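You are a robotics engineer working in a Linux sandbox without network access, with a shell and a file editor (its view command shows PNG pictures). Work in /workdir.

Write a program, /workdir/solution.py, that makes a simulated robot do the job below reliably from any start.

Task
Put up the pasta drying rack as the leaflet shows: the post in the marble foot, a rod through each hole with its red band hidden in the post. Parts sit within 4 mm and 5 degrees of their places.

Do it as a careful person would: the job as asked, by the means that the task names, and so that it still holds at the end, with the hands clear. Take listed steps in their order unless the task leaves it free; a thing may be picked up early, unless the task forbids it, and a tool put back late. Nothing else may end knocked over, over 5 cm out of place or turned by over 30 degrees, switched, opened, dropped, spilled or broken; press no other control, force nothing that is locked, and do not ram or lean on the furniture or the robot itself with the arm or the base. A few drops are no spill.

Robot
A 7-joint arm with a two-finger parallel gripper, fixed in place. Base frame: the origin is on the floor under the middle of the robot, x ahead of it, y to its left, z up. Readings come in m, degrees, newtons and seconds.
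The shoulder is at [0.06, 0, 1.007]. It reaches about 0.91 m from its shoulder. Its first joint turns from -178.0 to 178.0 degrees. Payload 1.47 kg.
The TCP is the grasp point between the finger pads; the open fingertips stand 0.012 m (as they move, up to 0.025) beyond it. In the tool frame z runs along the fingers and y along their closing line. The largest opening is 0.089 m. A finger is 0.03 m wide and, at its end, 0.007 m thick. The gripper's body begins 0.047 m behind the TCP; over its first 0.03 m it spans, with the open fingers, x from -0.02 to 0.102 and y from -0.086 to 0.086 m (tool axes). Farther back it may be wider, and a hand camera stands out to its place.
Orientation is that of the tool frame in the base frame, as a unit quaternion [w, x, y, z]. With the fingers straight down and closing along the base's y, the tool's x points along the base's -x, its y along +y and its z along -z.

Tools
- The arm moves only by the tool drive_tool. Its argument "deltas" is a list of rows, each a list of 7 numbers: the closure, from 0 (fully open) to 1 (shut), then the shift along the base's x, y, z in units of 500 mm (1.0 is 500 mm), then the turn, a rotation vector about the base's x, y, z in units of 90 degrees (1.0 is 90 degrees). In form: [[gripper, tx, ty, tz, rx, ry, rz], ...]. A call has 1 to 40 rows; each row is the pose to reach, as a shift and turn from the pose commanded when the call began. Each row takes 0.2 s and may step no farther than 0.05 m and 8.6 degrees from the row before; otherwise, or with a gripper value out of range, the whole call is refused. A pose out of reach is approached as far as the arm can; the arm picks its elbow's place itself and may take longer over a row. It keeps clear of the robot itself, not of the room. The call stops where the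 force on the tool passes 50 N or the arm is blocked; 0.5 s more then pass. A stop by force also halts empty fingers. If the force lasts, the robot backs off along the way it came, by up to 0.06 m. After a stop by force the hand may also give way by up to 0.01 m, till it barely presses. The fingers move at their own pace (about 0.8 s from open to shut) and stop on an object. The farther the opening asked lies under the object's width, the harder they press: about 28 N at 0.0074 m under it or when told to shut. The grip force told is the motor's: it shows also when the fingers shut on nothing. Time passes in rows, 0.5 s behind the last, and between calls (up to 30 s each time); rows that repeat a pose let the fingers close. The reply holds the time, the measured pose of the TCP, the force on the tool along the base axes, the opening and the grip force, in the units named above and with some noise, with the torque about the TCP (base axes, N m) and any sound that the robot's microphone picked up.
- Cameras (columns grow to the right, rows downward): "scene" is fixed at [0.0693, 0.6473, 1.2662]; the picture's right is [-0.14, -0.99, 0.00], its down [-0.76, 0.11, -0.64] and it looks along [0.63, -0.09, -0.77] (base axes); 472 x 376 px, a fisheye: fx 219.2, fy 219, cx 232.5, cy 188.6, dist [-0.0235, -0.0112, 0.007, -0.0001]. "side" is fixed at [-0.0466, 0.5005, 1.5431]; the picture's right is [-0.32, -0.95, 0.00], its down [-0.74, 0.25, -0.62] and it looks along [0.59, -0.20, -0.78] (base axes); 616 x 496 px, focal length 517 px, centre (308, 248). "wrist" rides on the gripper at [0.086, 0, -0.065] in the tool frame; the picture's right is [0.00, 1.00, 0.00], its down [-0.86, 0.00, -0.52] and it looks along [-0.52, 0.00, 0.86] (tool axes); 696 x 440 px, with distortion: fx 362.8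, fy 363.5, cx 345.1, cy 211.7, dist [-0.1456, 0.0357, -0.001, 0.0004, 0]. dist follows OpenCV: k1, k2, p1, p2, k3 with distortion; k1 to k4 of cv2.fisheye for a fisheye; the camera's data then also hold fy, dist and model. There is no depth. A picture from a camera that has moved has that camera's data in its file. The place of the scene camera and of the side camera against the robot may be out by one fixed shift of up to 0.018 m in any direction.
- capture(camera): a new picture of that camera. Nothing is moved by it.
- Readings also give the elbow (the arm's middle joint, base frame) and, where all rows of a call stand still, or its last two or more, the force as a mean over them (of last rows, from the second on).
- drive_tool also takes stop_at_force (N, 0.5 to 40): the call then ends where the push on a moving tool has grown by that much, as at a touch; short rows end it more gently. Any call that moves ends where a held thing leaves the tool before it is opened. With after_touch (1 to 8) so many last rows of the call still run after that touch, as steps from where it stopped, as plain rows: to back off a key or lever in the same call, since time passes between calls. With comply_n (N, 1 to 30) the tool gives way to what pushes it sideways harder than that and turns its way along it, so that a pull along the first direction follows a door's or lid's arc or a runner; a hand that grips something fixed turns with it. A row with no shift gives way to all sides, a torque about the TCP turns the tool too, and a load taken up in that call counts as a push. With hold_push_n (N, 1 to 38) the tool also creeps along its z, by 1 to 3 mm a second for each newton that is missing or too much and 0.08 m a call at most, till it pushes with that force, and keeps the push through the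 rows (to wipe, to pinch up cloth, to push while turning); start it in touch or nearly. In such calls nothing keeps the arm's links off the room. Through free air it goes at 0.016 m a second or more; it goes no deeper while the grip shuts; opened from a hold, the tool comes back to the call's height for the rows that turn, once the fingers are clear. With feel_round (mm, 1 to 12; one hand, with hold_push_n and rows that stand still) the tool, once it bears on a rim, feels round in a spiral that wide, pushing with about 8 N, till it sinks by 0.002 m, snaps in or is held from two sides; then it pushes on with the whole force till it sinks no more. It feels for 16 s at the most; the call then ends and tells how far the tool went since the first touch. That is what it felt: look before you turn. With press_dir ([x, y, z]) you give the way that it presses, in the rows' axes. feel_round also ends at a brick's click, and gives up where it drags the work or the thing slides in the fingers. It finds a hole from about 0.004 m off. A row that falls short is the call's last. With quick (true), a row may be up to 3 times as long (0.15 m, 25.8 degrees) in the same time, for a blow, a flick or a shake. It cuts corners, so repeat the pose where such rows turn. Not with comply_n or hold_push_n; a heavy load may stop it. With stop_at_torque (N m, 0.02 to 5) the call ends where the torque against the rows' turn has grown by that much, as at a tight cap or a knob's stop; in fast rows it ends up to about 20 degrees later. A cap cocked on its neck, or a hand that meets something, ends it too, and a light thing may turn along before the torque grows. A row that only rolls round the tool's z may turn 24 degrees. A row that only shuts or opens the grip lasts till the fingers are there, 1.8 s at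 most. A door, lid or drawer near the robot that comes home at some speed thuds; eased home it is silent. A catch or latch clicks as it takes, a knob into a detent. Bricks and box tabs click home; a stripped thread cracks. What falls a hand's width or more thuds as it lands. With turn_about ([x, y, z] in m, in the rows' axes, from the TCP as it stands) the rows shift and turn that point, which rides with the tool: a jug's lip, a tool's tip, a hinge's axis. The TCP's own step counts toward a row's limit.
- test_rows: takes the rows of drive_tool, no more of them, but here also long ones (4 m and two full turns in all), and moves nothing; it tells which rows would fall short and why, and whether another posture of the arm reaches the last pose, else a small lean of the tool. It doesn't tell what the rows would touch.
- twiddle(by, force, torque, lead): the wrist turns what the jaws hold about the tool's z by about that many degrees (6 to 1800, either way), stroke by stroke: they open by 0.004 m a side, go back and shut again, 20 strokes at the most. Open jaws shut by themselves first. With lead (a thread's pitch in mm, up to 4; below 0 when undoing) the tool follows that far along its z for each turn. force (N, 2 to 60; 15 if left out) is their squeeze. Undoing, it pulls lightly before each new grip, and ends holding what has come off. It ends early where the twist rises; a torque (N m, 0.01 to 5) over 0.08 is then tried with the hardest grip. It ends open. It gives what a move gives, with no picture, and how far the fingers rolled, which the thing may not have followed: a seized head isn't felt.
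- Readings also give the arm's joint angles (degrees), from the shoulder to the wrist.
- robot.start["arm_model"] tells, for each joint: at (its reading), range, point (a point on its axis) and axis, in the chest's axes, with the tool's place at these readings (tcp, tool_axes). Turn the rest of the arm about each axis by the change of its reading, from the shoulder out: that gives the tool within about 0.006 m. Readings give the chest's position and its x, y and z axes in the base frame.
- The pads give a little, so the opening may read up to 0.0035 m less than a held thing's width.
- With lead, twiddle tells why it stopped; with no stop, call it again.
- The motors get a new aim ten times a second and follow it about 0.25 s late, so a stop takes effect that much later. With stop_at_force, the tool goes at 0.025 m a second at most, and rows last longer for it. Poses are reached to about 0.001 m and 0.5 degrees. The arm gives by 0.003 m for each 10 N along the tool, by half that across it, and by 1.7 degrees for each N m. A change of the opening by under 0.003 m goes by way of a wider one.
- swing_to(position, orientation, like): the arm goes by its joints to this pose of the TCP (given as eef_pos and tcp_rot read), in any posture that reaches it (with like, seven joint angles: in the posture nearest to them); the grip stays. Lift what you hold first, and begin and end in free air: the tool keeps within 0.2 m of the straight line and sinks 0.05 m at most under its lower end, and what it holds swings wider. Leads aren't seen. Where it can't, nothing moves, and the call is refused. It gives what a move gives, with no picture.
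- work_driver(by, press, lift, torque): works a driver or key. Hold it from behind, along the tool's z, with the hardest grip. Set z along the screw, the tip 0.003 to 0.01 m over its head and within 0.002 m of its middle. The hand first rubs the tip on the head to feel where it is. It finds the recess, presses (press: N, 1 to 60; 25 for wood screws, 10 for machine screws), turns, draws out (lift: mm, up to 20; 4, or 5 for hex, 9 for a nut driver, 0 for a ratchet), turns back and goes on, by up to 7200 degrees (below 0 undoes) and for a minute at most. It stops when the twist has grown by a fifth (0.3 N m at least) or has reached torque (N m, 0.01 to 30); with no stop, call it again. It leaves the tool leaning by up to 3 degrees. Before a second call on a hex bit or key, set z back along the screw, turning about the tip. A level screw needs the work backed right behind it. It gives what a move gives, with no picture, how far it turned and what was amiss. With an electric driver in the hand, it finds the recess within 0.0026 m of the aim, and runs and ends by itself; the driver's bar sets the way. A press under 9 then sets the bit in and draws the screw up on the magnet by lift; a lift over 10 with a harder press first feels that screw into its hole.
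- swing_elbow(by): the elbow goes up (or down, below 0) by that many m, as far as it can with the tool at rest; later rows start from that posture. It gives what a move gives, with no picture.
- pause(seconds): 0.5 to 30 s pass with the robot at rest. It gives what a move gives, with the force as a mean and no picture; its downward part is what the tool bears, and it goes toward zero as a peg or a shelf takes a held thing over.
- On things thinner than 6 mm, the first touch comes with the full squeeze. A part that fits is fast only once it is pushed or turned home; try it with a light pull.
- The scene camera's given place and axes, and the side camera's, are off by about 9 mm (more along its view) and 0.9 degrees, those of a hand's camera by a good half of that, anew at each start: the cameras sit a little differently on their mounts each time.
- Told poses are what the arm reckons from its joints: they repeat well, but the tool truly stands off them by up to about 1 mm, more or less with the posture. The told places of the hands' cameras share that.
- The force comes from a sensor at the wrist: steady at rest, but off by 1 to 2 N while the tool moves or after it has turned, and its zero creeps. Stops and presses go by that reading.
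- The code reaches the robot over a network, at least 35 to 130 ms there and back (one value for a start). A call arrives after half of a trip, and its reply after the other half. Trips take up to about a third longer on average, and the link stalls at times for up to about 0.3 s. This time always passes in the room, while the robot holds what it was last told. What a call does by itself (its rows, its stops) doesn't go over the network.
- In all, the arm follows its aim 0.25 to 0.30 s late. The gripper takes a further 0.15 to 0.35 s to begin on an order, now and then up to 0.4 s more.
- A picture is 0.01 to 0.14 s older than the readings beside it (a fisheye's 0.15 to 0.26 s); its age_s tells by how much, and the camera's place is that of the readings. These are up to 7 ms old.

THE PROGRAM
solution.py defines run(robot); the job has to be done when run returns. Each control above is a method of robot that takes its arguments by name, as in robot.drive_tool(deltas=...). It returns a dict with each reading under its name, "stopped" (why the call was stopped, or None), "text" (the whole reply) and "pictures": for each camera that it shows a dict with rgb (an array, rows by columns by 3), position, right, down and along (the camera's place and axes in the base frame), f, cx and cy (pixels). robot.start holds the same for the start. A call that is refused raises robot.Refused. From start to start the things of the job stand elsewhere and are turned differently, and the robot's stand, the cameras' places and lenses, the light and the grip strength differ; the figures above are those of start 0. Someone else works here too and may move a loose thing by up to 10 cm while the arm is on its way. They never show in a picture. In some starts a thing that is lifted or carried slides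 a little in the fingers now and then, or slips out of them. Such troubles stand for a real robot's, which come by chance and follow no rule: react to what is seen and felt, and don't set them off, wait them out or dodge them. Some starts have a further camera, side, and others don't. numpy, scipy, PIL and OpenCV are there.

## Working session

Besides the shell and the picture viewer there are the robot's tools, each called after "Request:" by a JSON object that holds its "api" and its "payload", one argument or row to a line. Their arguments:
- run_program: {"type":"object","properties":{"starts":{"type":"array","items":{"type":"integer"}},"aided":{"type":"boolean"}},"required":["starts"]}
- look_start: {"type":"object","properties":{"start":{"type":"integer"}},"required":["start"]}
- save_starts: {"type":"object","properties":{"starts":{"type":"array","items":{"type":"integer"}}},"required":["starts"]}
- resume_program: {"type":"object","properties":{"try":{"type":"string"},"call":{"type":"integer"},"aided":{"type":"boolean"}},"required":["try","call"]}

Start 0 reads:
time_s: 0.0
eef_pos: [0.15, 0.3521, 1.0018]
tcp_rot: [0.0, -0.001, 1.0, 0.001]
wrist_force: [0.0, 0.0, 0.0]
moment: [0.0, 0.0, 0.0]
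finger_gap: 0.0888
grip_force: 0.2
joint angles: [75.3, -21.9, 0.3, 132.8, 0.1, 69.0, -104.5]
elbow: [0.0439, -0.0589, 1.298]
chest position: [0.0, -0.0, 1.0069]
chest axes: [[1.0, 0.0, 0.0], [0.0, 1.0, 0.0], [0.0, 0.0, 1.0]]
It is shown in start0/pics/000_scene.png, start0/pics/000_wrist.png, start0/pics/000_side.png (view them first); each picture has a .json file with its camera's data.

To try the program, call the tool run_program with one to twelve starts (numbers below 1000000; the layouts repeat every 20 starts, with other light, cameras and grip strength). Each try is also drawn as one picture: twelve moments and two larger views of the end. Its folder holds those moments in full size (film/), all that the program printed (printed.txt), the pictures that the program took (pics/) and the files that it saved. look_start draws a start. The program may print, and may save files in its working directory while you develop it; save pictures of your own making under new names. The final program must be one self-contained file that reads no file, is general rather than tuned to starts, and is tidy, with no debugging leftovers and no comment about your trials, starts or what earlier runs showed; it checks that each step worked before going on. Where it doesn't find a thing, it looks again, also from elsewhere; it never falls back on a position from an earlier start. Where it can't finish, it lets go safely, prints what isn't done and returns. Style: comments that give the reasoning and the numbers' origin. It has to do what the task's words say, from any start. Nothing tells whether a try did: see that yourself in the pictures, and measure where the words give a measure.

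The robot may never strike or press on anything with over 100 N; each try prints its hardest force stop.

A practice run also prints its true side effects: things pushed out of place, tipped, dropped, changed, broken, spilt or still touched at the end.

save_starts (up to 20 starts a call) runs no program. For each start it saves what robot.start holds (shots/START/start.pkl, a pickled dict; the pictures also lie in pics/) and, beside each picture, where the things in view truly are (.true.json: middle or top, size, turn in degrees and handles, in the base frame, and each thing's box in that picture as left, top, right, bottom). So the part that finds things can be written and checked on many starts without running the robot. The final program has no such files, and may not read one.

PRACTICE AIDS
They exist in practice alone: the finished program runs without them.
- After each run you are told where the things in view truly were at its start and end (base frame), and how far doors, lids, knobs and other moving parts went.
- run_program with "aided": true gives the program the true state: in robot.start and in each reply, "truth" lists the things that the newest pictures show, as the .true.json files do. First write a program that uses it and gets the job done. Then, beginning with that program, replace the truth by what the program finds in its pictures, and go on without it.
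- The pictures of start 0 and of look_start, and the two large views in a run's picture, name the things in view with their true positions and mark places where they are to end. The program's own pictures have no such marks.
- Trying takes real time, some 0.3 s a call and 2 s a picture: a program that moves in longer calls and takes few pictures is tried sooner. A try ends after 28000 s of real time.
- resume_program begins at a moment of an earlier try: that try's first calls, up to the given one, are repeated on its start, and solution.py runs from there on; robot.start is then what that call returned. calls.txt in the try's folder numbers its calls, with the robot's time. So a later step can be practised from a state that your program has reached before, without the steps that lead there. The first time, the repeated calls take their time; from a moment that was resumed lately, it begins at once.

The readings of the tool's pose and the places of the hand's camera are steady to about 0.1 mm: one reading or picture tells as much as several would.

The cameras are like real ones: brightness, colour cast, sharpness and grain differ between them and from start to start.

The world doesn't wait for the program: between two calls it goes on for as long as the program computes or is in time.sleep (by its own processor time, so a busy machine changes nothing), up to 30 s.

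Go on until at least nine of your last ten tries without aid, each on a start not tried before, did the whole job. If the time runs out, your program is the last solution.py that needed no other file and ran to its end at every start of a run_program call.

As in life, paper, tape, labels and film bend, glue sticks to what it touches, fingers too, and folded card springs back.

```bash
cd /workdir; ls -laR . | head -50; cat start0/pics/*.json
```

```text
.:
total 16
drwxr-xr-x  4 agent agent 4096 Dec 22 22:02 .
drwxr-xr-x 22 root  root  4096 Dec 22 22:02 ..
drwxr-xr-x  2 agent agent 4096 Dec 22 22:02 pics
drwxr-xr-x  3 agent agent 4096 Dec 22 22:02 start0

./pics:
total 8
drwxr-xr-x 2 agent agent 4096 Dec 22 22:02 .
drwxr-xr-x 4 agent agent 4096 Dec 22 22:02 ..

./start0:
total 12
drwxr-xr-x 3 agent agent 4096 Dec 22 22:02 .
drwxr-xr-x 4 agent agent 4096 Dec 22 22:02 ..
drwxr-xr-x 2 agent agent 4096 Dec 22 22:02 pics

./start0/pics:
total 956
drwxr-xr-x 2 agent agent   4096 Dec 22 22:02 .
drwxr-xr-x 3 agent agent   4096 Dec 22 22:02 ..
-rw-r--r-- 1 agent agent    276 Jan  1  1970 000_scene.json
-rw-r--r-- 1 agent agent 228460 Jan  1  1970 000_scene.png
-rw-r--r-- 1 agent agent    198 Jan  1  1970 000_side.json
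-rw-r--r-- 1 agent agent 369866 Jan  1  1970 000_side.png
-rw-r--r-- 1 agent agent    271 Jan  1  1970 000_wrist.json
-rw-r--r-- 1 agent agent 355719 Jan  1  1970 000_wrist.png
{"position": [0.0693, 0.6473, 1.2662], "right": [-0.1383, -0.9904, 0.0], "down": [-0.7647, 0.1067, -0.6355], "along": [0.6294, -0.0879, -0.7721], "f": 219.2, "cx": 232.5, "cy": 188.6, "fy": 219.0, "dist": [-0.0235, -0.0112, 0.007, -0.0001], "model": "fisheye", "age_s": 0.233}{"position": [-0.0466, 0.5005, 1.5431], "right": [-0.3186, -0.9479, 0.0], "down": [-0.7427, 0.2496, -0.6214], "along": [0.589, -0.198, -0.7835], "f": 517.2, "cx": 308.0, "cy": 248.0, "age_s": 0.108}{"position": [0.0639, 0.3514, 1.0674], "right": [-0.0012, 1.0, 0.0011], "down": [0.8561, 0.0004, 0.517], "along": [0.517, 0.0015, -0.8561], "f": 362.8, "cx": 345.1, "cy": 211.7, "fy": 363.5, "dist": [-0.1456, 0.0357, -0.001, 0.0004, 0], "model": "radial", "age_s": 0.117}
```

View /workdir/start0/pics/000_scene.png

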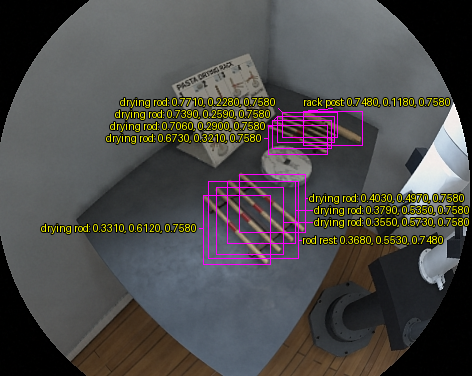

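View /workdir/start0/pics/000_wrist.png

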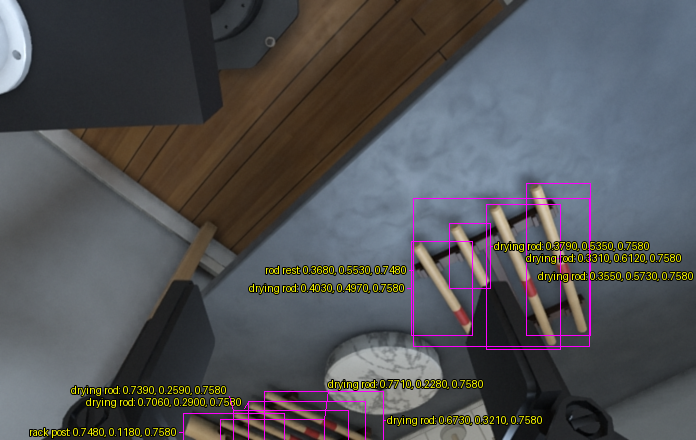

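View /workdir/start0/pics/000_side.png

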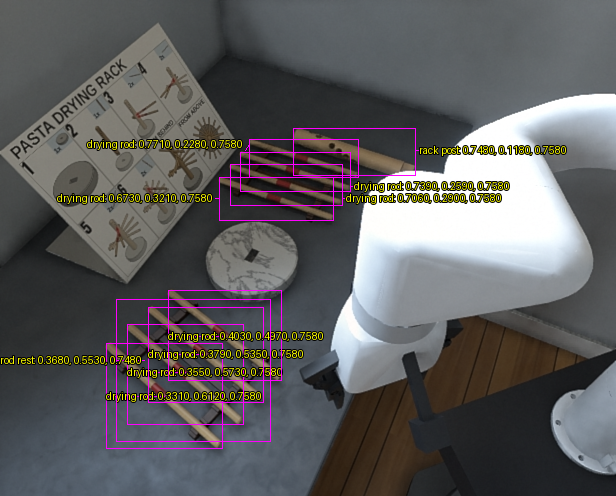

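Request:
{"api": "save_starts", "payload": {
  "starts": [0,1,2,3,4,5,6,7,8,9,10,11,12,13,14,15,16,17,18,19]
}}

```text
shots/0: start.pkl, pics/000_scene.true.json, pics/000_wrist.true.json, pics/000_side.true.json
shots/1: start.pkl, pics/000_scene.true.json, pics/000_wrist.true.json, pics/000_side.true.json
shots/2: start.pkl, pics/000_scene.true.json, pics/000_wrist.true.json, pics/000_side.true.json
shots/3: start.pkl, pics/000_scene.true.json, pics/000_wrist.true.json, pics/000_side.true.json
shots/4: start.pkl, pics/000_scene.true.json, pics/000_wrist.true.json, pics/000_side.true.json
shots/5: start.pkl, pics/000_scene.true.json, pics/000_wrist.true.json, pics/000_side.true.json
shots/6: start.pkl, pics/000_scene.true.json, pics/000_wrist.true.json, pics/000_side.true.json
shots/7: start.pkl, pics/000_scene.true.json, pics/000_wrist.true.json, pics/000_side.true.json
shots/8: start.pkl, pics/000_scene.true.json, pics/000_wrist.true.json, pics/000_side.true.json
shots/9: start.pkl, pics/000_scene.true.json, pics/000_wrist.true.json, pics/000_side.true.json
shots/10: start.pkl, pics/000_scene.true.json, pics/000_wrist.true.json, pics/000_side.true.json
shots/11: start.pkl, pics/000_scene.true.json, pics/000_wrist.true.json, pics/000_side.true.json
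shots/12: start.pkl, pics/000_scene.true.json, pics/000_wrist.true.json, pics/000_side.true.json
shots/13: start.pkl, pics/000_scene.true.json, pics/000_wrist.true.json, pics/000_side.true.json
shots/14: start.pkl, pics/000_scene.true.json, pics/000_wrist.true.json, pics/000_side.true.json
shots/15: start.pkl, pics/000_scene.true.json, pics/000_wrist.true.json, pics/000_side.true.json
shots/16: start.pkl, pics/000_scene.true.json, pics/000_wrist.true.json, pics/000_side.true.json
shots/17: start.pkl, pics/000_scene.true.json, pics/000_wrist.true.json, pics/000_side.true.json
shots/18: start.pkl, pics/000_scene.true.json, pics/000_wrist.true.json, pics/000_side.true.json
shots/19: start.pkl, pics/000_scene.true.json, pics/000_wrist.true.json, pics/000_side.true.json
```

```bash
cd /workdir; ls -R shots | head -40; cat shots/0/pics/*side*.true.json; nproc; free -g; python3 -c "import cv2,scipy,numpy,sys;print(cv2.__version__,scipy.__version__,numpy.__version__,sys.version)"; pip list 2>/dev/null
```

```text
shots:
0
1
10
11
12
13
14
15
16
17
18
19
2
3
4
5
6
7
8
9

shots/0:
pics
start.pkl

shots/0/pics:
000_scene.json
000_scene.png
000_scene.true.json
000_side.json
000_side.png
000_side.true.json
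000_wrist.json
000_wrist.png
000_wrist.true.json

shots/1:
pics
start.pkl
{"time_s": 0.0, "things": [{"name": "rack post", "centre": [0.748, 0.118, 0.758], "size": [0.036, 0.036, 0.282], "yaw": -45.0, "tilt": 90, "foot_top_z": [0.735, 0.781], "box": [293, 128, 415, 175]}, {"name": "drying rod", "centre": [0.331, 0.612, 0.758], "size": [0.012, 0.012, 0.26], "yaw": -58.0, "tilt": 90, "foot_top_z": [0.751, 0.765], "box": [106, 343, 222, 448]}, {"name": "drying rod", "centre": [0.355, 0.573, 0.758], "size": [0.012, 0.012, 0.26], "yaw": -58.0, "tilt": 90, "foot_top_z": [0.751, 0.765], "box": [127, 324, 243, 424]}, {"name": "drying rod", "centre": [0.379, 0.535, 0.758], "size": [0.012, 0.012, 0.26], "yaw": -58.0, "tilt": 90, "foot_top_z": [0.751, 0.765], "box": [148, 307, 263, 402]}, {"name": "drying rod", "centre": [0.403, 0.497, 0.758], "size": [0.012, 0.012, 0.26], "yaw": -58.0, "tilt": 90, "foot_top_z": [0.751, 0.765], "box": [168, 290, 281, 380]}, {"name": "drying rod", "centre": [0.673, 0.321, 0.758], "size": [0.012, 0.012, 0.26], "yaw": -44.0, "tilt": 90, "foot_top_z": [0.751, 0.765], "box": [219, 177, 333, 220]}, {"name": "drying rod", "centre": [0.706, 0.29, 0.758], "size": [0.012, 0.012, 0.26], "yaw": -44.0, "tilt": 90, "foot_top_z": [0.751, 0.765], "box": [230, 164, 342, 205]}, {"name": "drying rod", "centre": [0.739, 0.259, 0.758], "size": [0.012, 0.012, 0.26], "yaw": -44.0, "tilt": 90, "foot_top_z": [0.751, 0.765], "box": [240, 152, 350, 191]}, {"name": "drying rod", "centre": [0.771, 0.228, 0.758], "size": [0.012, 0.012, 0.26], "yaw": -44.0, "tilt": 90, "foot_top_z": [0.751, 0.765], "box": [249, 139, 358, 177]}, {"name": "rod rest", "centre": [0.368, 0.553, 0.748], "size": [0.17, 0.184, 0.016], "yaw": -58.0, "tilt": 0, "foot_top_z": [0.74, 0.756], "box": [116, 299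, 270, 441]}]}2
               total        used        free      shared  buff/cache   available
Mem:               3           0           3           0           0           3
Swap:              0           0           0
4.12.0 1.16.1 2.3.5 3.13.15 (main, Aug  5 2026, 12:25:43) [GCC 15.3.0]
```

```bash
cd /workdir; cat > ld.py <<'E'
import pickle,json,glob,numpy as np
def load(s):
    return pickle.load(open(f'shots/{s}/start.pkl','rb'))
def truth(s):
    T={}
    for f in glob.glob(f'shots/{s}/pics/*.true.json'):
        for t in json.load(open(f))['things']:
            T[(t['name'],tuple(t.get('centre',t.get('top',[]))))]=t
    return list(T.values())
E
python3 -c "
from ld import *
d=load(0)
for k,v in d.items():
    if k!='pictures': print(k,':',v)
for k,v in d['pictures'].items(): print(k,{a:(b if a!='rgb' else b.shape) for a,b in v.items()})
for s in range(20):
    d=load(s)
    print('---',s,d['eef_pos'],d['tcp_rot'],d.get('joint angles'),d.get('chest position'),list(d['pictures']))
    for t in sorted(truth(s),key=lambda t:t['name']): print('   ',{k:v for k,v in t.items() if k!='box'})
" | cut -c1-1800 | head -120
```

```text
stopped : None
text : time_s: 0.0
eef_pos: [0.15, 0.3521, 1.0018]
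tcp_rot: [0.0, -0.001, 1.0, 0.001]
wrist_force: [0.0, 0.0, 0.0]
moment: [0.0, 0.0, 0.0]
finger_gap: 0.0888
grip_force: 0.2
joint angles: [75.3, -21.9, 0.3, 132.8, 0.1, 69.0, -104.5]
elbow: [0.0439, -0.0589, 1.298]
chest position: [0.0, -0.0, 1.0069]
chest axes: [[1.0, 0.0, 0.0], [0.0, 1.0, 0.0], [0.0, 0.0, 1.0]]
time_s : 0.0
eef_pos : [0.15, 0.3521, 1.0018]
tcp_rot : [0.0, -0.001, 1.0, 0.001]
wrist_force : [0.0, 0.0, 0.0]
moment : [0.0, 0.0, 0.0]
finger_gap : 0.0888
grip_force : 0.2
joint angles : [75.3, -21.9, 0.3, 132.8, 0.1, 69.0, -104.5]
elbow : [0.0439, -0.0589, 1.298]
chest position : [0.0, -0.0, 1.0069]
chest axes : [[1.0, 0.0, 0.0], [0.0, 1.0, 0.0], [0.0, 0.0, 1.0]]
arm_model : {'at': [75.27, -21.92, 0.34, 132.83, 0.11, 68.97, -104.55], 'range': [[-175.0, 175.0], [-116.0, 118.0], [-175.0, 175.0], [-3.0, 181.0], [-175.0, 175.0], [-95.0, 178.0], [-175.0, 175.0]], 'point': [[0.06, 0.0, 0.0], [0.06, 0.0, 0.0], [0.0322, -0.1058, 0.2718], [0.0443, -0.0586, 0.2914], [0.1309, 0.278, 0.2415], [0.1309, 0.278, 0.2415], [0.15, 0.3518, 0.1447]], 'axis': [[0.0, 0.0, 1.0], [-0.9671, 0.2542, 0.0], [-0.0949, -0.361, 0.9277], [-0.9685, 0.249, -0.0022], [0.2333, 0.9045, -0.357], [-0.9683, 0.2496, -0.0004], [0.0009, 0.0019, -1.0]], 'slides': [False, False, False, False, False, False, False], 'tcp': [0.1501, 0.3521, -0.0051], 'tool_axes': [[-1.0, -0.0016, -0.0009], [-0.0016, 1.0, 0.0019], [0.0009, 0.0019, -1.0]]}
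scene {'position': array([0.0693, 0.6473, 1.2662]), 'right': array([-0.1383, -0.9904,  0.    ]), 'down': array([-0.7647,  0.1067, -0.6355]), 'along': array([ 0.6294, -0.0879, -0.7721]), 'f': 219.2, 'cx': 232.5, 'cy': 188.6, 'fy': 219.0, 'dist': array([-0.0235, -0.0112,  0.007 , -0.0001]), 'model': 'fisheye', 'age_s': 0.233, 'rgb': (376, 472, 3)}
wrist {'position': array([0.0639, 0.3514, 1.0674]), 'right': array([-0.0012,  1.    ,  0.0011]), 'down': array([8.561e-01, 4.000e-04, 5.170e-01]), 'along': array([ 0.517 ,  0.0015, -0.8561]), 'f': 362.8, 'cx': 345.1, 'cy': 211.7, 'fy': 363.5, 'dist': array([-0.1456,  0.0357, -0.001 ,  0.0004,  0.    ]), 'model': 'radial', 'age_s': 0.117, 'rgb': (440, 696, 3)}
side {'position': array([-0.0466,  0.5005,  1.5431]), 'right': array([-0.3186, -0.9479,  0.    ]), 'down': array([-0.7427,  0.2496, -0.6214]), 'along': array([ 0.589 , -0.198 , -0.7835]), 'f': 517.2, 'cx': 308.0, 'cy': 248.0, 'age_s': 0.108, 'rgb': (496, 616, 3)}
--- 0 [0.15, 0.3521, 1.0018] [0.0, -0.001, 1.0, 0.001] [75.3, -21.9, 0.3, 132.8, 0.1, 69.0, -104.5] [0.0, -0.0, 1.0069] ['scene', 'wrist', 'side']
    {'name': 'drying rod', 'centre': [0.331, 0.612, 0.758], 'size': [0.012, 0.012, 0.26], 'yaw': -58.0, 'tilt': 90, 'foot_top_z': [0.751, 0.765]}
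    {'name': 'drying rod', 'centre': [0.355, 0.573, 0.758], 'size': [0.012, 0.012, 0.26], 'yaw': -58.0, 'tilt': 90, 'foot_top_z': [0.751, 0.765]}
    {'name': 'drying rod', 'centre': [0.379, 0.535, 0.758], 'size': [0.012, 0.012, 0.26], 'yaw': -58.0, 'tilt': 90, 'foot_top_z': [0.751, 0.765]}
    {'name': 'drying rod', 'centre': [0.403, 0.497, 0.758], 'size': [0.012, 0.012, 0.26], 'yaw': -58.0, 'tilt': 90, 'foot_top_z': [0.751, 0.765]}
    {'name': 'drying rod', 'centre': [0.673, 0.321, 0.758], 'size': [0.012, 0.012, 0.26], 'yaw': -44.0, 'tilt': 90, 'foot_top_z': [0.751, 0.765]}
    {'name': 'drying rod', 'centre': [0.706, 0.29, 0.758], 'size': [0.012, 0.012, 0.26], 'yaw': -44.0, 'tilt': 90, 'foot_top_z': [0.751, 0.765]}
    {'name': 'drying rod', 'centre': [0.739, 0.259, 0.758], 'size': [0.012, 0.012, 0.26], 'yaw': -44.0, 'tilt': 90, 'foot_top_z': [0.751, 0.765]}
    {'name': 'drying rod', 'centre': [0.771, 0.228, 0.758], 'size': [0.012, 0.012, 0.26], 'yaw': -44.0, 'tilt': 90, 'foot_top_z': [0.751, 0.765]}
    {'name': 'rack post', 'centre': [0.748, 0.118, 0.758], 'size': [0.036, 0.036, 0.282], 'yaw': -45.0, 'tilt': 90, 'foot_top_z': [0.735, 0.781]}
    {'name': 'rod rest', 'centre': [0.368, 0.553, 0.748], 'size': [0.17, 0.184, 0.016], 'yaw': -58.0, 'tilt': 0, 'foot_top_z': [0.74, 0.756]}
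--- 1 [0.3361, -0.3483, 0.9923] [-0.001, 0.0, 1.0, 0.001] [-49.5, -5.6, -2.1, 118.9, -0.3, 66.8, 128.6] [-0.0, 0.0, 1.007] ['scene', 'wrist', 'side']
    {'name': 'drying rod', 'centre': [0.383, 0.331, 0.758], 'size': [0.012, 0.012, 0.26], 'yaw': -69.0, 'tilt': 90, 'foot_top_z': [0.751, 0.765]}
    {'name': 'drying rod', 'centre': [0.4, 0.289, 0.758], 'size': [0.012, 0.012, 0.26], 'yaw': -69.0, 'tilt': 90, 'foot_top_z': [0.751, 0.765]}
    {'name': 'drying rod', 'centre': [0.416, 0.247, 0.758], 'size': [0.012, 0.012, 0.26], 'yaw': -69.0, 'tilt': 90, 'foot_top_z': [0.751, 0.765]}
    {'name': 'drying rod', 'centre': [0.433, 0.205, 0.758], 'size': [0.012, 0.012, 0.26], 'yaw': -69.0, 'tilt': 90, 'foot_top_z': [0.751, 0.765]}
    {'name': 'drying rod', 'centre': [0.459, -0.133, 0.758], 'size': [0.012, 0.012, 0.26], 'yaw': -84.0, 'tilt': 90, 'foot_top_z': [0.751, 0.765]}
    {'name': 'drying rod', 'centre': [0.464, -0.178, 0.758], 'size': [0.012, 0.012, 0.26], 'yaw': -84.0, 'tilt': 90, 'foot_top_z': [0.751, 0.765]}
    {'name': 'drying rod', 'centre': [0.468, -0.223, 0.758], 'size': [0.012, 0.012, 0.26], 'yaw': -84.0, 'tilt': 90, 'foot_top_z': [0.751, 0.765]}
    {'name': 'drying rod', 'centre': [0.473, -0.268, 0.758], 'size': [0.012, 0.012, 0.26], 'yaw': -84.0, 'tilt': 90, 'foot_top_z': [0.751, 0.765]}
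    {'name': 'marble foot', 'centre': [0.465, 0.01, 0.756], 'size': [0.17, 0.17, 0.032], 'yaw': -90.0, 'tilt': 0, 'foot_top_z': [0.74, 0.772]}
    {'name': 'rack post', 'centre': [0.412, -0.345, 0.758], 'size': [0.036, 0.036, 0.282], 'yaw': -90.0, 'tilt': 90, 'foot_top_z': [0.735, 0.781]}
    {'name': 'rod rest', 'centre': [0.466, -0.202, 0.748], 'size': [0.17, 0.184, 0.016], 'yaw': -84.0, 'tilt': 0, 'foot_top_z': [0.74, 0.756]}
--- 2 [0.4607, -0.0471, 1.0538] [0.0, -0.002, 1.0, 0.003] [-92.6, -45.4, 60.0, 115.0, 38.4, 91.7, 138.9] [-0.0001, 0.0001, 1.007] ['scene', 'wrist', 'side']
    {'name': 'drying rod', 'centre': [0.48, 0.304, 0.758], 'size': [0.012, 0.012, 0.26], 'yaw': -115.0, 'tilt': 90, 'foot_top_z': [0.751, 0.765]}
    {'name': 'drying rod', 'centre': [0.461, 0.263, 0.758], 'size': [0.012, 0.012, 0.26], 'yaw': -115.0, 'tilt': 90, 'foot_top_z': [0.751, 0.765]}
    {'name': 'drying rod', 'centre': [0.441, 0.222, 0.758], 'size': [0.012, 0.012, 0.26], 'yaw': -115.0, 'tilt': 90, 'foot_top_z': [0.751, 0.765]}
    {'name': 'drying rod', 'centre': [0.422, 0.181, 0.758], 'size': [0.012, 0.012, 0.26], 'yaw': -115.0, 'tilt': 90, 'foot_top_z': [0.751, 0.765]}
    {'name': 'drying rod', 'centre': [0.401, -0.139, 0.758], 'size': [0.012, 0.012, 0.26], 'yaw': -81.0, 'tilt': 90, 'foot_top_z': [0.751, 0.765]}
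    {'name': 'drying rod', 'centre': [0.408, -0.183, 0.758], 'size': [0.012, 0.012, 0.26], 'yaw': -81.0, 'tilt': 90, 'foot_top_z': [0.751, 0.765]}
    {'name': 'drying rod', 'centre': [0.415, -0.227, 0.758], 'size': [0.012, 0.012, 0.26], 'yaw': -81.0, 'tilt': 90, 'foot_top_z': [0.751, 0.765]}
    {'name': 'drying rod', 'centre': [0.422, -0.272, 0.758], 'size': [0.012, 0.012, 0.26], 'yaw': -81.0, 'tilt': 90, 'foot_top_z': [0.751, 0.765]}
    {'name': 'leaflet', 'centre': [0.77, 0.002, 0.873], 'size': [0.42, 0.193, 0.265], 'yaw': -100.0, 'tilt': 0, 'foot_top_z': [0.74, 1.005]}
    {'name': 'marble foot', 'centre': [0.515, 0.01, 0.756], 'size': [0.17, 0.17, 0.032], 'yaw': -90.0, 'tilt': 0, 'foot_top_z': [0.74, 0.772]}
    {'name': 'rack post', 'centre': [0.462, -0.345, 0.758], 'size': [0.036, 0.036, 0.282], 'yaw': -90.0, 'tilt': 90, 'foot_top_z': [0.735, 0.781]}
    {'name': 'rod rest', 'centre': [0.412, -0.206, 0.748], 'size': [0.17, 0.184, 0.016], 'yaw': -81.0, 'tilt': 0, 'foot_top_z': [0.74, 0.756]}
    {'name': 'rod rest', 'centre': [0.451, 0.241, 0.748], 'size': [0.17, 0.184, 0.016], 'yaw': -115.0, 'tilt': 0, 'foot_top_z': [0.74, 0.756]}
--- 3 [0.4472, -0.1198, 1.0151] [-0.001, -0.001, 1.0, 0.0] [-102.5, -46.5, 63.2, 120.4, 40.4, 86.3, 127.9] [0.0001, -0.0, 1.007] ['scene', 'wrist', 'side']
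    {'name': 'drying rod', 'centre': [0.46, 0.121, 0.758], 'size': [0.012, 0.012, 0.26], 'yaw': -97.0, 'tilt': 90, 'foot_top_z': [0.751, 0.765]}
    {'name': 'drying rod', 'centre': [0.454, 0.077, 0.758], 'size': [0.012, 0.012, 0.26], 'yaw': -97.0, 'tilt': 90, 'foot_top_z': [0.751, 0.765]}
    {'name': 'drying rod', 'centre': [0.448, 0.032, 0.758], 'size': [0.012, 0.012, 0.26], 'yaw': -97.0, 'tilt': 90, 'foot_top_z': [0.751, 0.765]}
    {'name': 'drying rod', 'centre': [0.442, -0.013, 0.758], 'size': [0.012, 0.012, 0.26], 'yaw': -97.0, 'tilt': 90, 'foot_top_z': [0.751, 0.765]}
    {'name': 'drying rod', 'centre': [0.479, -0.313, 0.758], 'size': [0.012, 0.012, 0.26], 'yaw': -93.0, 'tilt': 90, 'foot_top_z': [0.751, 0.765]}
    {'name': 'drying rod', 'centre': [0.477, -0.358, 0.758], 'size': [0.012, 0.012, 0.26], 'yaw': -93.0, 'tilt': 90, 'foot_top_z': [0.751, 0.765]}
    {'name': 'drying rod', 'centre': [0.474, -0.403, 0.758], 'size': [0.012, 0.012, 0.26], 'yaw': -93.0, 'tilt': 90, 'foot_top_z': [0.751, 0.765]}
    {'name': 'drying rod', 'centre': [0.471, -0.448, 0.758], 'size': [0.012, 0.012, 0.26], 'yaw': -93.0, 'tilt': 90, 'foot_top_z': [0.751, 0.765]}
    {'name': 'leaflet', 'centre': [0.79, -0.241, 0.873], 'size': [0.42, 0.193, 0.265], 'yaw': -92.0, 'tilt': 0, 'foot_top_z': [0.74, 1.005]}
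    {'name': 'marble foot', 'centre': [0.515, -0.19, 0.756], 'size': [0.17, 0.17, 0.032], 'yaw': -90.0, 'tilt': 0, 'foot_top_z': [0.74, 0.772]}
    {'name': 'rack post', 'centre': [0.462, -0.545, 0.758], 'size': [0.036, 0.036, 0.282], 'yaw': -90.0, 'tilt': 90, 'foot_top_z': [0.735, 0.781]}
    {'name': 'rod rest', 'centre': [0.451, 0.053, 0.748], 'size': [0.17, 0.184, 0.016], 'yaw': -97.0, 'tilt': 0, 'foot_top_z': [0.74, 0.756]}
    {'name': 'rod rest', 'centre': [0.475, -0.382, 0.748], 'size': [0.17, 0.184, 0.016], 'yaw': -93.0, 'tilt': 0, 'foot_top_z': [0.74, 0.756]}
--- 4 [0.4043, 0.2251, 1.0564] [0.003, -0.002, 1.0, -0.003] [53.3, -14.0, -17.5, 116.1, -4.7, 77.3, -142.9] [-0.0001, -0.0001, 1.0072] ['scene', 'wrist', 'side']
    {'name': 'drying rod', 'centre': [0.184, 0.574, 0.758], 'size': [0.012, 0.012, 0.26], 'yaw': -29.0, 'tilt': 90, 'foot_top_z': [0.751, 0.765]}
    {'name': 'drying rod', 'centre': [0.223, 0.552, 0.758], 'size': [0.012, 0.012, 0.26], 'yaw': -29.0, 'tilt': 90, 'foot_top_z': [0.751, 0.765]}
    {'name': 'drying rod', 'centre': [0.263, 0.53, 0.758], 'size': [0.012, 0.012, 0.26], 'yaw': -29.0, 'tilt': 90, 'foot_top_z': [0.751, 0.765]}
    {'name': 'drying rod', 'centre': [0.302, 0.509, 0.758], 'size': [0.012, 0.012, 0.26], 'yaw': -29.0, 'tilt': 90, 'foot_top_z': [0.751, 0.765]}
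    {'name': 'drying rod', 'centre': [0.532, 0.245, 0.758], 'size': [0.012, 0.012, 0.26], 'yaw': -44.0, 'tilt': 90, 'foot_top_z': [0.751, 0.765]}
    {'name': 'drying rod', 'centre': [0.564, 0.213, 0.758], 'size': [0.012, 0.012, 0.26], 'yaw': -44.0, 'tilt': 90, 'foot_top_z': [0.751, 0.765]}
    {'name': 'drying rod', 'centre': [0.596, 0.182, 0.758], 'size': [0.012, 0.012, 0.26], 'yaw': -44.0, 'tilt': 90, 'foot_top_z': [0.751, 0.765]}
    {'name': 'drying rod', 'centre': [0.628, 0.15, 0.758], 'size': [0.012, 0.012, 0.26], 'yaw': -44.0, 'tilt': 90, 'foot_top_z': [0.751, 0.765]}
    {'name': 'marble foot', 'centre': [0.463, 0.407, 0.756], 'size': [0.17, 0.17, 0.032], 'yaw': -45.0, 'tilt': 0, 'foot_top_z': [0.74, 0.772]}
    {'name': 'rack post', 'centre': [0.677, 0.118, 0.758], 'size': [0.036, 0.036, 0.282], 'yaw': -45.0, 'tilt': 90, 'foot_top_z': [0.735, 0.781]}
    {'name': 'rod rest', 'centre': [0.581, 0.197, 0.748], 'size': [0.17, 0.184, 0.016], 'yaw': -44.0, 'tilt': 0, 'foot_top_z': [0.74, 0.756]}
--- 5 [0.0345, 0.4082, 1.0903] [0.0, 0.0, 1.0, 0.0] [93.0, -13.4, 0.5, 110.8, 0.1, 82.6, -86.5] [0.0001, -0.0, 1.0069] ['scene', 'wrist', 'side']
    {'name': 'drying rod', 'centre': [0.222, 0.676, 0.758], 'size': [0.012, 0.012, 0.26], 'yaw': -49.0, 'tilt': 90, 'foot_top_z': [0.751, 0.765]}
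    {'name': 'drying rod', 'centre': [0.251, 0.642, 0.758], 'size': [0.012, 0.012, 0.26], 'yaw': -49.0, 'tilt': 90, 'foot_top_z': [0.751, 0.765]}
    {'name': 'drying rod', 'centre': [0.281, 0.609, 0.758], 'size': [0.012, 0.012, 0.26], 'yaw': -49.0, 'tilt': 90, 'foot_top_z': [0.751, 0.765]}
    {'name': 'drying rod', 'centre': [0.311, 0.575, 0.758], 'size': [0.012, 0.012, 0.26], 'yaw': -49.0, 'tilt': 90, 'foot_top_z': [0.751, 0.765]}
    {'name': 'drying rod', 'centre': [0.461, 0.269, 0.758], 'size': [0.012, 0.012, 0.26], 'yaw': -44.0, 'tilt': 90, 'foot_top_z': [0.751, 0.765]}
    {'name': 'drying rod', 'centre': [0.494, 0.238, 0.758], 'size': [0.012, 0.012, 0.26], 'yaw': -44.0, 'tilt': 90, 'foot_top_z': [0.751, 0.765]}
    {'name': 'drying rod', 'centre': [0.526, 0.207, 0.758], 'size': [0.012, 0.012, 0.26], 'yaw': -44.0, 'tilt': 90, 'foot_top_z': [0.751, 0.765]}
    {'name': 'drying rod', 'centre': [0.558, 0.175, 0.758], 'size': [0.012, 0.012, 0.26], 'yaw': -44.0, 'tilt': 90, 'foot_top_z': [0.751, 0.765]}
    {'name': 'rack post', 'centre': [0.606, 0.118, 0.758], 'size': [0.036, 0.036, 0.282], 'yaw': -45.0, 'tilt': 90, 'foot_top_z': [0.735, 0.781]}
--- 6 [0.4563, 0.1353, 0.9923] [0.0, 0.0, 1.0, 0.0] [97.3, -32.5, -65.8, 122.4, -30.6, 74.6, -135.7] [0.0, 0.0001, 1.0069] ['scene', 'wrist', 'side']
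    {'name': 'drying rod', 'centre': [0.214, 0.658, 0.758], 'size': [0.012, 0.012, 0.26], 'yaw': -32.0, 'tilt': 90, 'foot_top_z': [0.751, 0.765]}
    {'name': 'drying rod', 'centre': [0.252, 0.634, 0.758], 'size': [0.012, 0.012, 0.26], 'yaw': -32.0, 'tilt': 90, 'foot_top_z': [0.751, 0.765]}
    {'name': 'drying rod', 'centre': [0.29, 0.61, 0.758], 'size': [0.012, 0.012, 0.26], 'yaw': -32.0, 'tilt': 90, 'foot_top_z': [0.751, 0.765]}
    {'name': 'drying rod', 'centre': [0.328, 0.586, 0.758], 'size': [0.012, 0.012, 0.26], 'yaw': -32.0, 'tilt': 90, 'foot_top_z': [0.751, 0.765]}
    {'name': 'drying rod', 'centre': [0.54, 0.353, 0.758], 'size': [0.012, 0.012, 0.26], 'yaw': -35.0, 'tilt': 90, 'foot_top_z': [0.751, 0.765]}
    {'name': 'drying rod', 'centre': [0.577, 0.327, 0.758], 'size': [0.012, 0.012, 0.26], 'yaw': -35.0, 'tilt': 90, 'foot_top_z': [0.751, 0.765]}
    {'name': 'drying rod', 'centre': [0.614, 0.301, 0.758], 'size': [0.012, 0.012, 0.26], 'yaw': -35.0, 'tilt': 90, 'foot_top_z': [0.751, 0.765]}
    {'name': 'drying rod', 'centre': [0.65, 0.275, 0.758], 'size': [0.012, 0.012, 0.26], 'yaw': -35.0, 'tilt': 90, 'foot_top_z': [0.751, 0.765]}
    {'name': 'marble foot', 'centre': [0.463, 0.477, 0.756], 'size': [0.17, 0.17, 0.032], 'yaw': -45.0, 'tilt': 0, 'foot_top_z': [0.74, 0.772]}
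    {'name': 'rack post', 'centre': [0.677, 0.189, 0.758], 'size': [0.036, 0.036, 0.282], 'yaw': -45.0, 'tilt': 90, 'foot_top_z': [0.735, 0.781]}
    {'name': 'rod rest', 'centre': [0.596, 0.314, 0.748], 'size': [0.17, 0.184, 0.016], 'yaw': -35.0, 'tilt': 0, 'foot_top_z': [0.74, 0.756]}
--- 7 [0.4547, -0.0884, 1.084] [0.0, -0.001, 1.0, 0.0] [-98.9, -43.4, 58.7, 110.1, 36.1, 94.9, 134.6] [-0.0, -0.0, 1.0069] ['scene', 'wrist', 'side']
    {'name': 'drying rod', 'centre': [0.494, 0.134, 0.758], 'size': [0.012, 0.012, 0.26], 'yaw': -61.0, 'tilt': 90, 'foot_top_z': [0.751, 0.765]}
    {'name': 'drying rod', 'centre': [0.516, 0.095, 0.758], 'size': [0.012, 0.012, 0.26], 'yaw': -61.0, 'tilt': 90, 'foot_top_z': [0.751, 0.765]}
    {'name': 'drying rod', 'centre': [0.538, 0.056, 0.758], 'size': [0.012, 0.012, 0.26], 'yaw': -61.0, 'tilt': 90, 'foot_top_z': [0.751, 0.765]}
    {'name': 'drying rod', 'centre': [0.56, 0.017, 0.758], 'size': [0.012, 0.012, 0.26], 'yaw': -61.0, 'tilt': 90, 'foot_top_z': [0.751, 0.765]}
    {'name': 'drying rod', 'centre': [0.493, -0.348, 0.758], 'size': [0.012, 0.012, 0.26], 'yaw': -88.0, 'tilt': 90, 'foot_top_z': [0.751, 0.765]}
    {'name': 'drying rod', 'centre': [0.495, -0.393, 0.758], 'size': [0.012, 0.012, 0.26], 'yaw': -88.0, 'tilt': 90, 'foot_top_z': [0.751, 0.765]}
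    {'name': 'drying rod', 'centre': [0.497, -0.438, 0.758], 'size': [0.012, 0.012, 0.26], 'yaw': -88.0, 'tilt': 90, 'foot_top_z': [0.751, 0.765]}Traceback (most recent call last):
  File "<string>", line 10, in <module>
    for t in sorted(truth(s),key=lambda t:t['name']): print('   ',{k:v for k,v in t.items() if k!='box'})
                                                      ~~~~~^^^^^^^^^^^^^^^^^^^^^^^^^^^^^^^^^^^^^^^^^^^^^^
BrokenPipeError: [Errno 32] Broken pipe
```

```bash
cd /workdir; python3 -c "
import cv2,numpy as np
for cam in ['scene','side','wrist']:
    ims=[cv2.imread(f'shots/{s}/pics/000_{cam}.png') for s in range(20)]
    print(cam,set(i.shape for i in ims))
    ims=[cv2.resize(i,(472,376) if cam!='wrist' else (472,298)) for i in ims]
    for s,i in enumerate(ims): cv2.putText(i,str(s),(5,25),0,0.8,(0,255,255),2)
    cv2.imwrite(f'pics/all_{cam}.png',np.vstack([np.hstack(ims[r*4:r*4+4]) for r in range(5)]))
i=cv2.imread('shots/0/pics/000_side.png')
cv2.imwrite('pics/z.png',cv2.resize(i[10:330,0:430],None,fx=3.5,fy=3.5,interpolation=cv2.INTER_CUBIC))
"
```

```text
scene {(376, 472, 3)}
side {(496, 616, 3)}
wrist {(440, 696, 3)}
```

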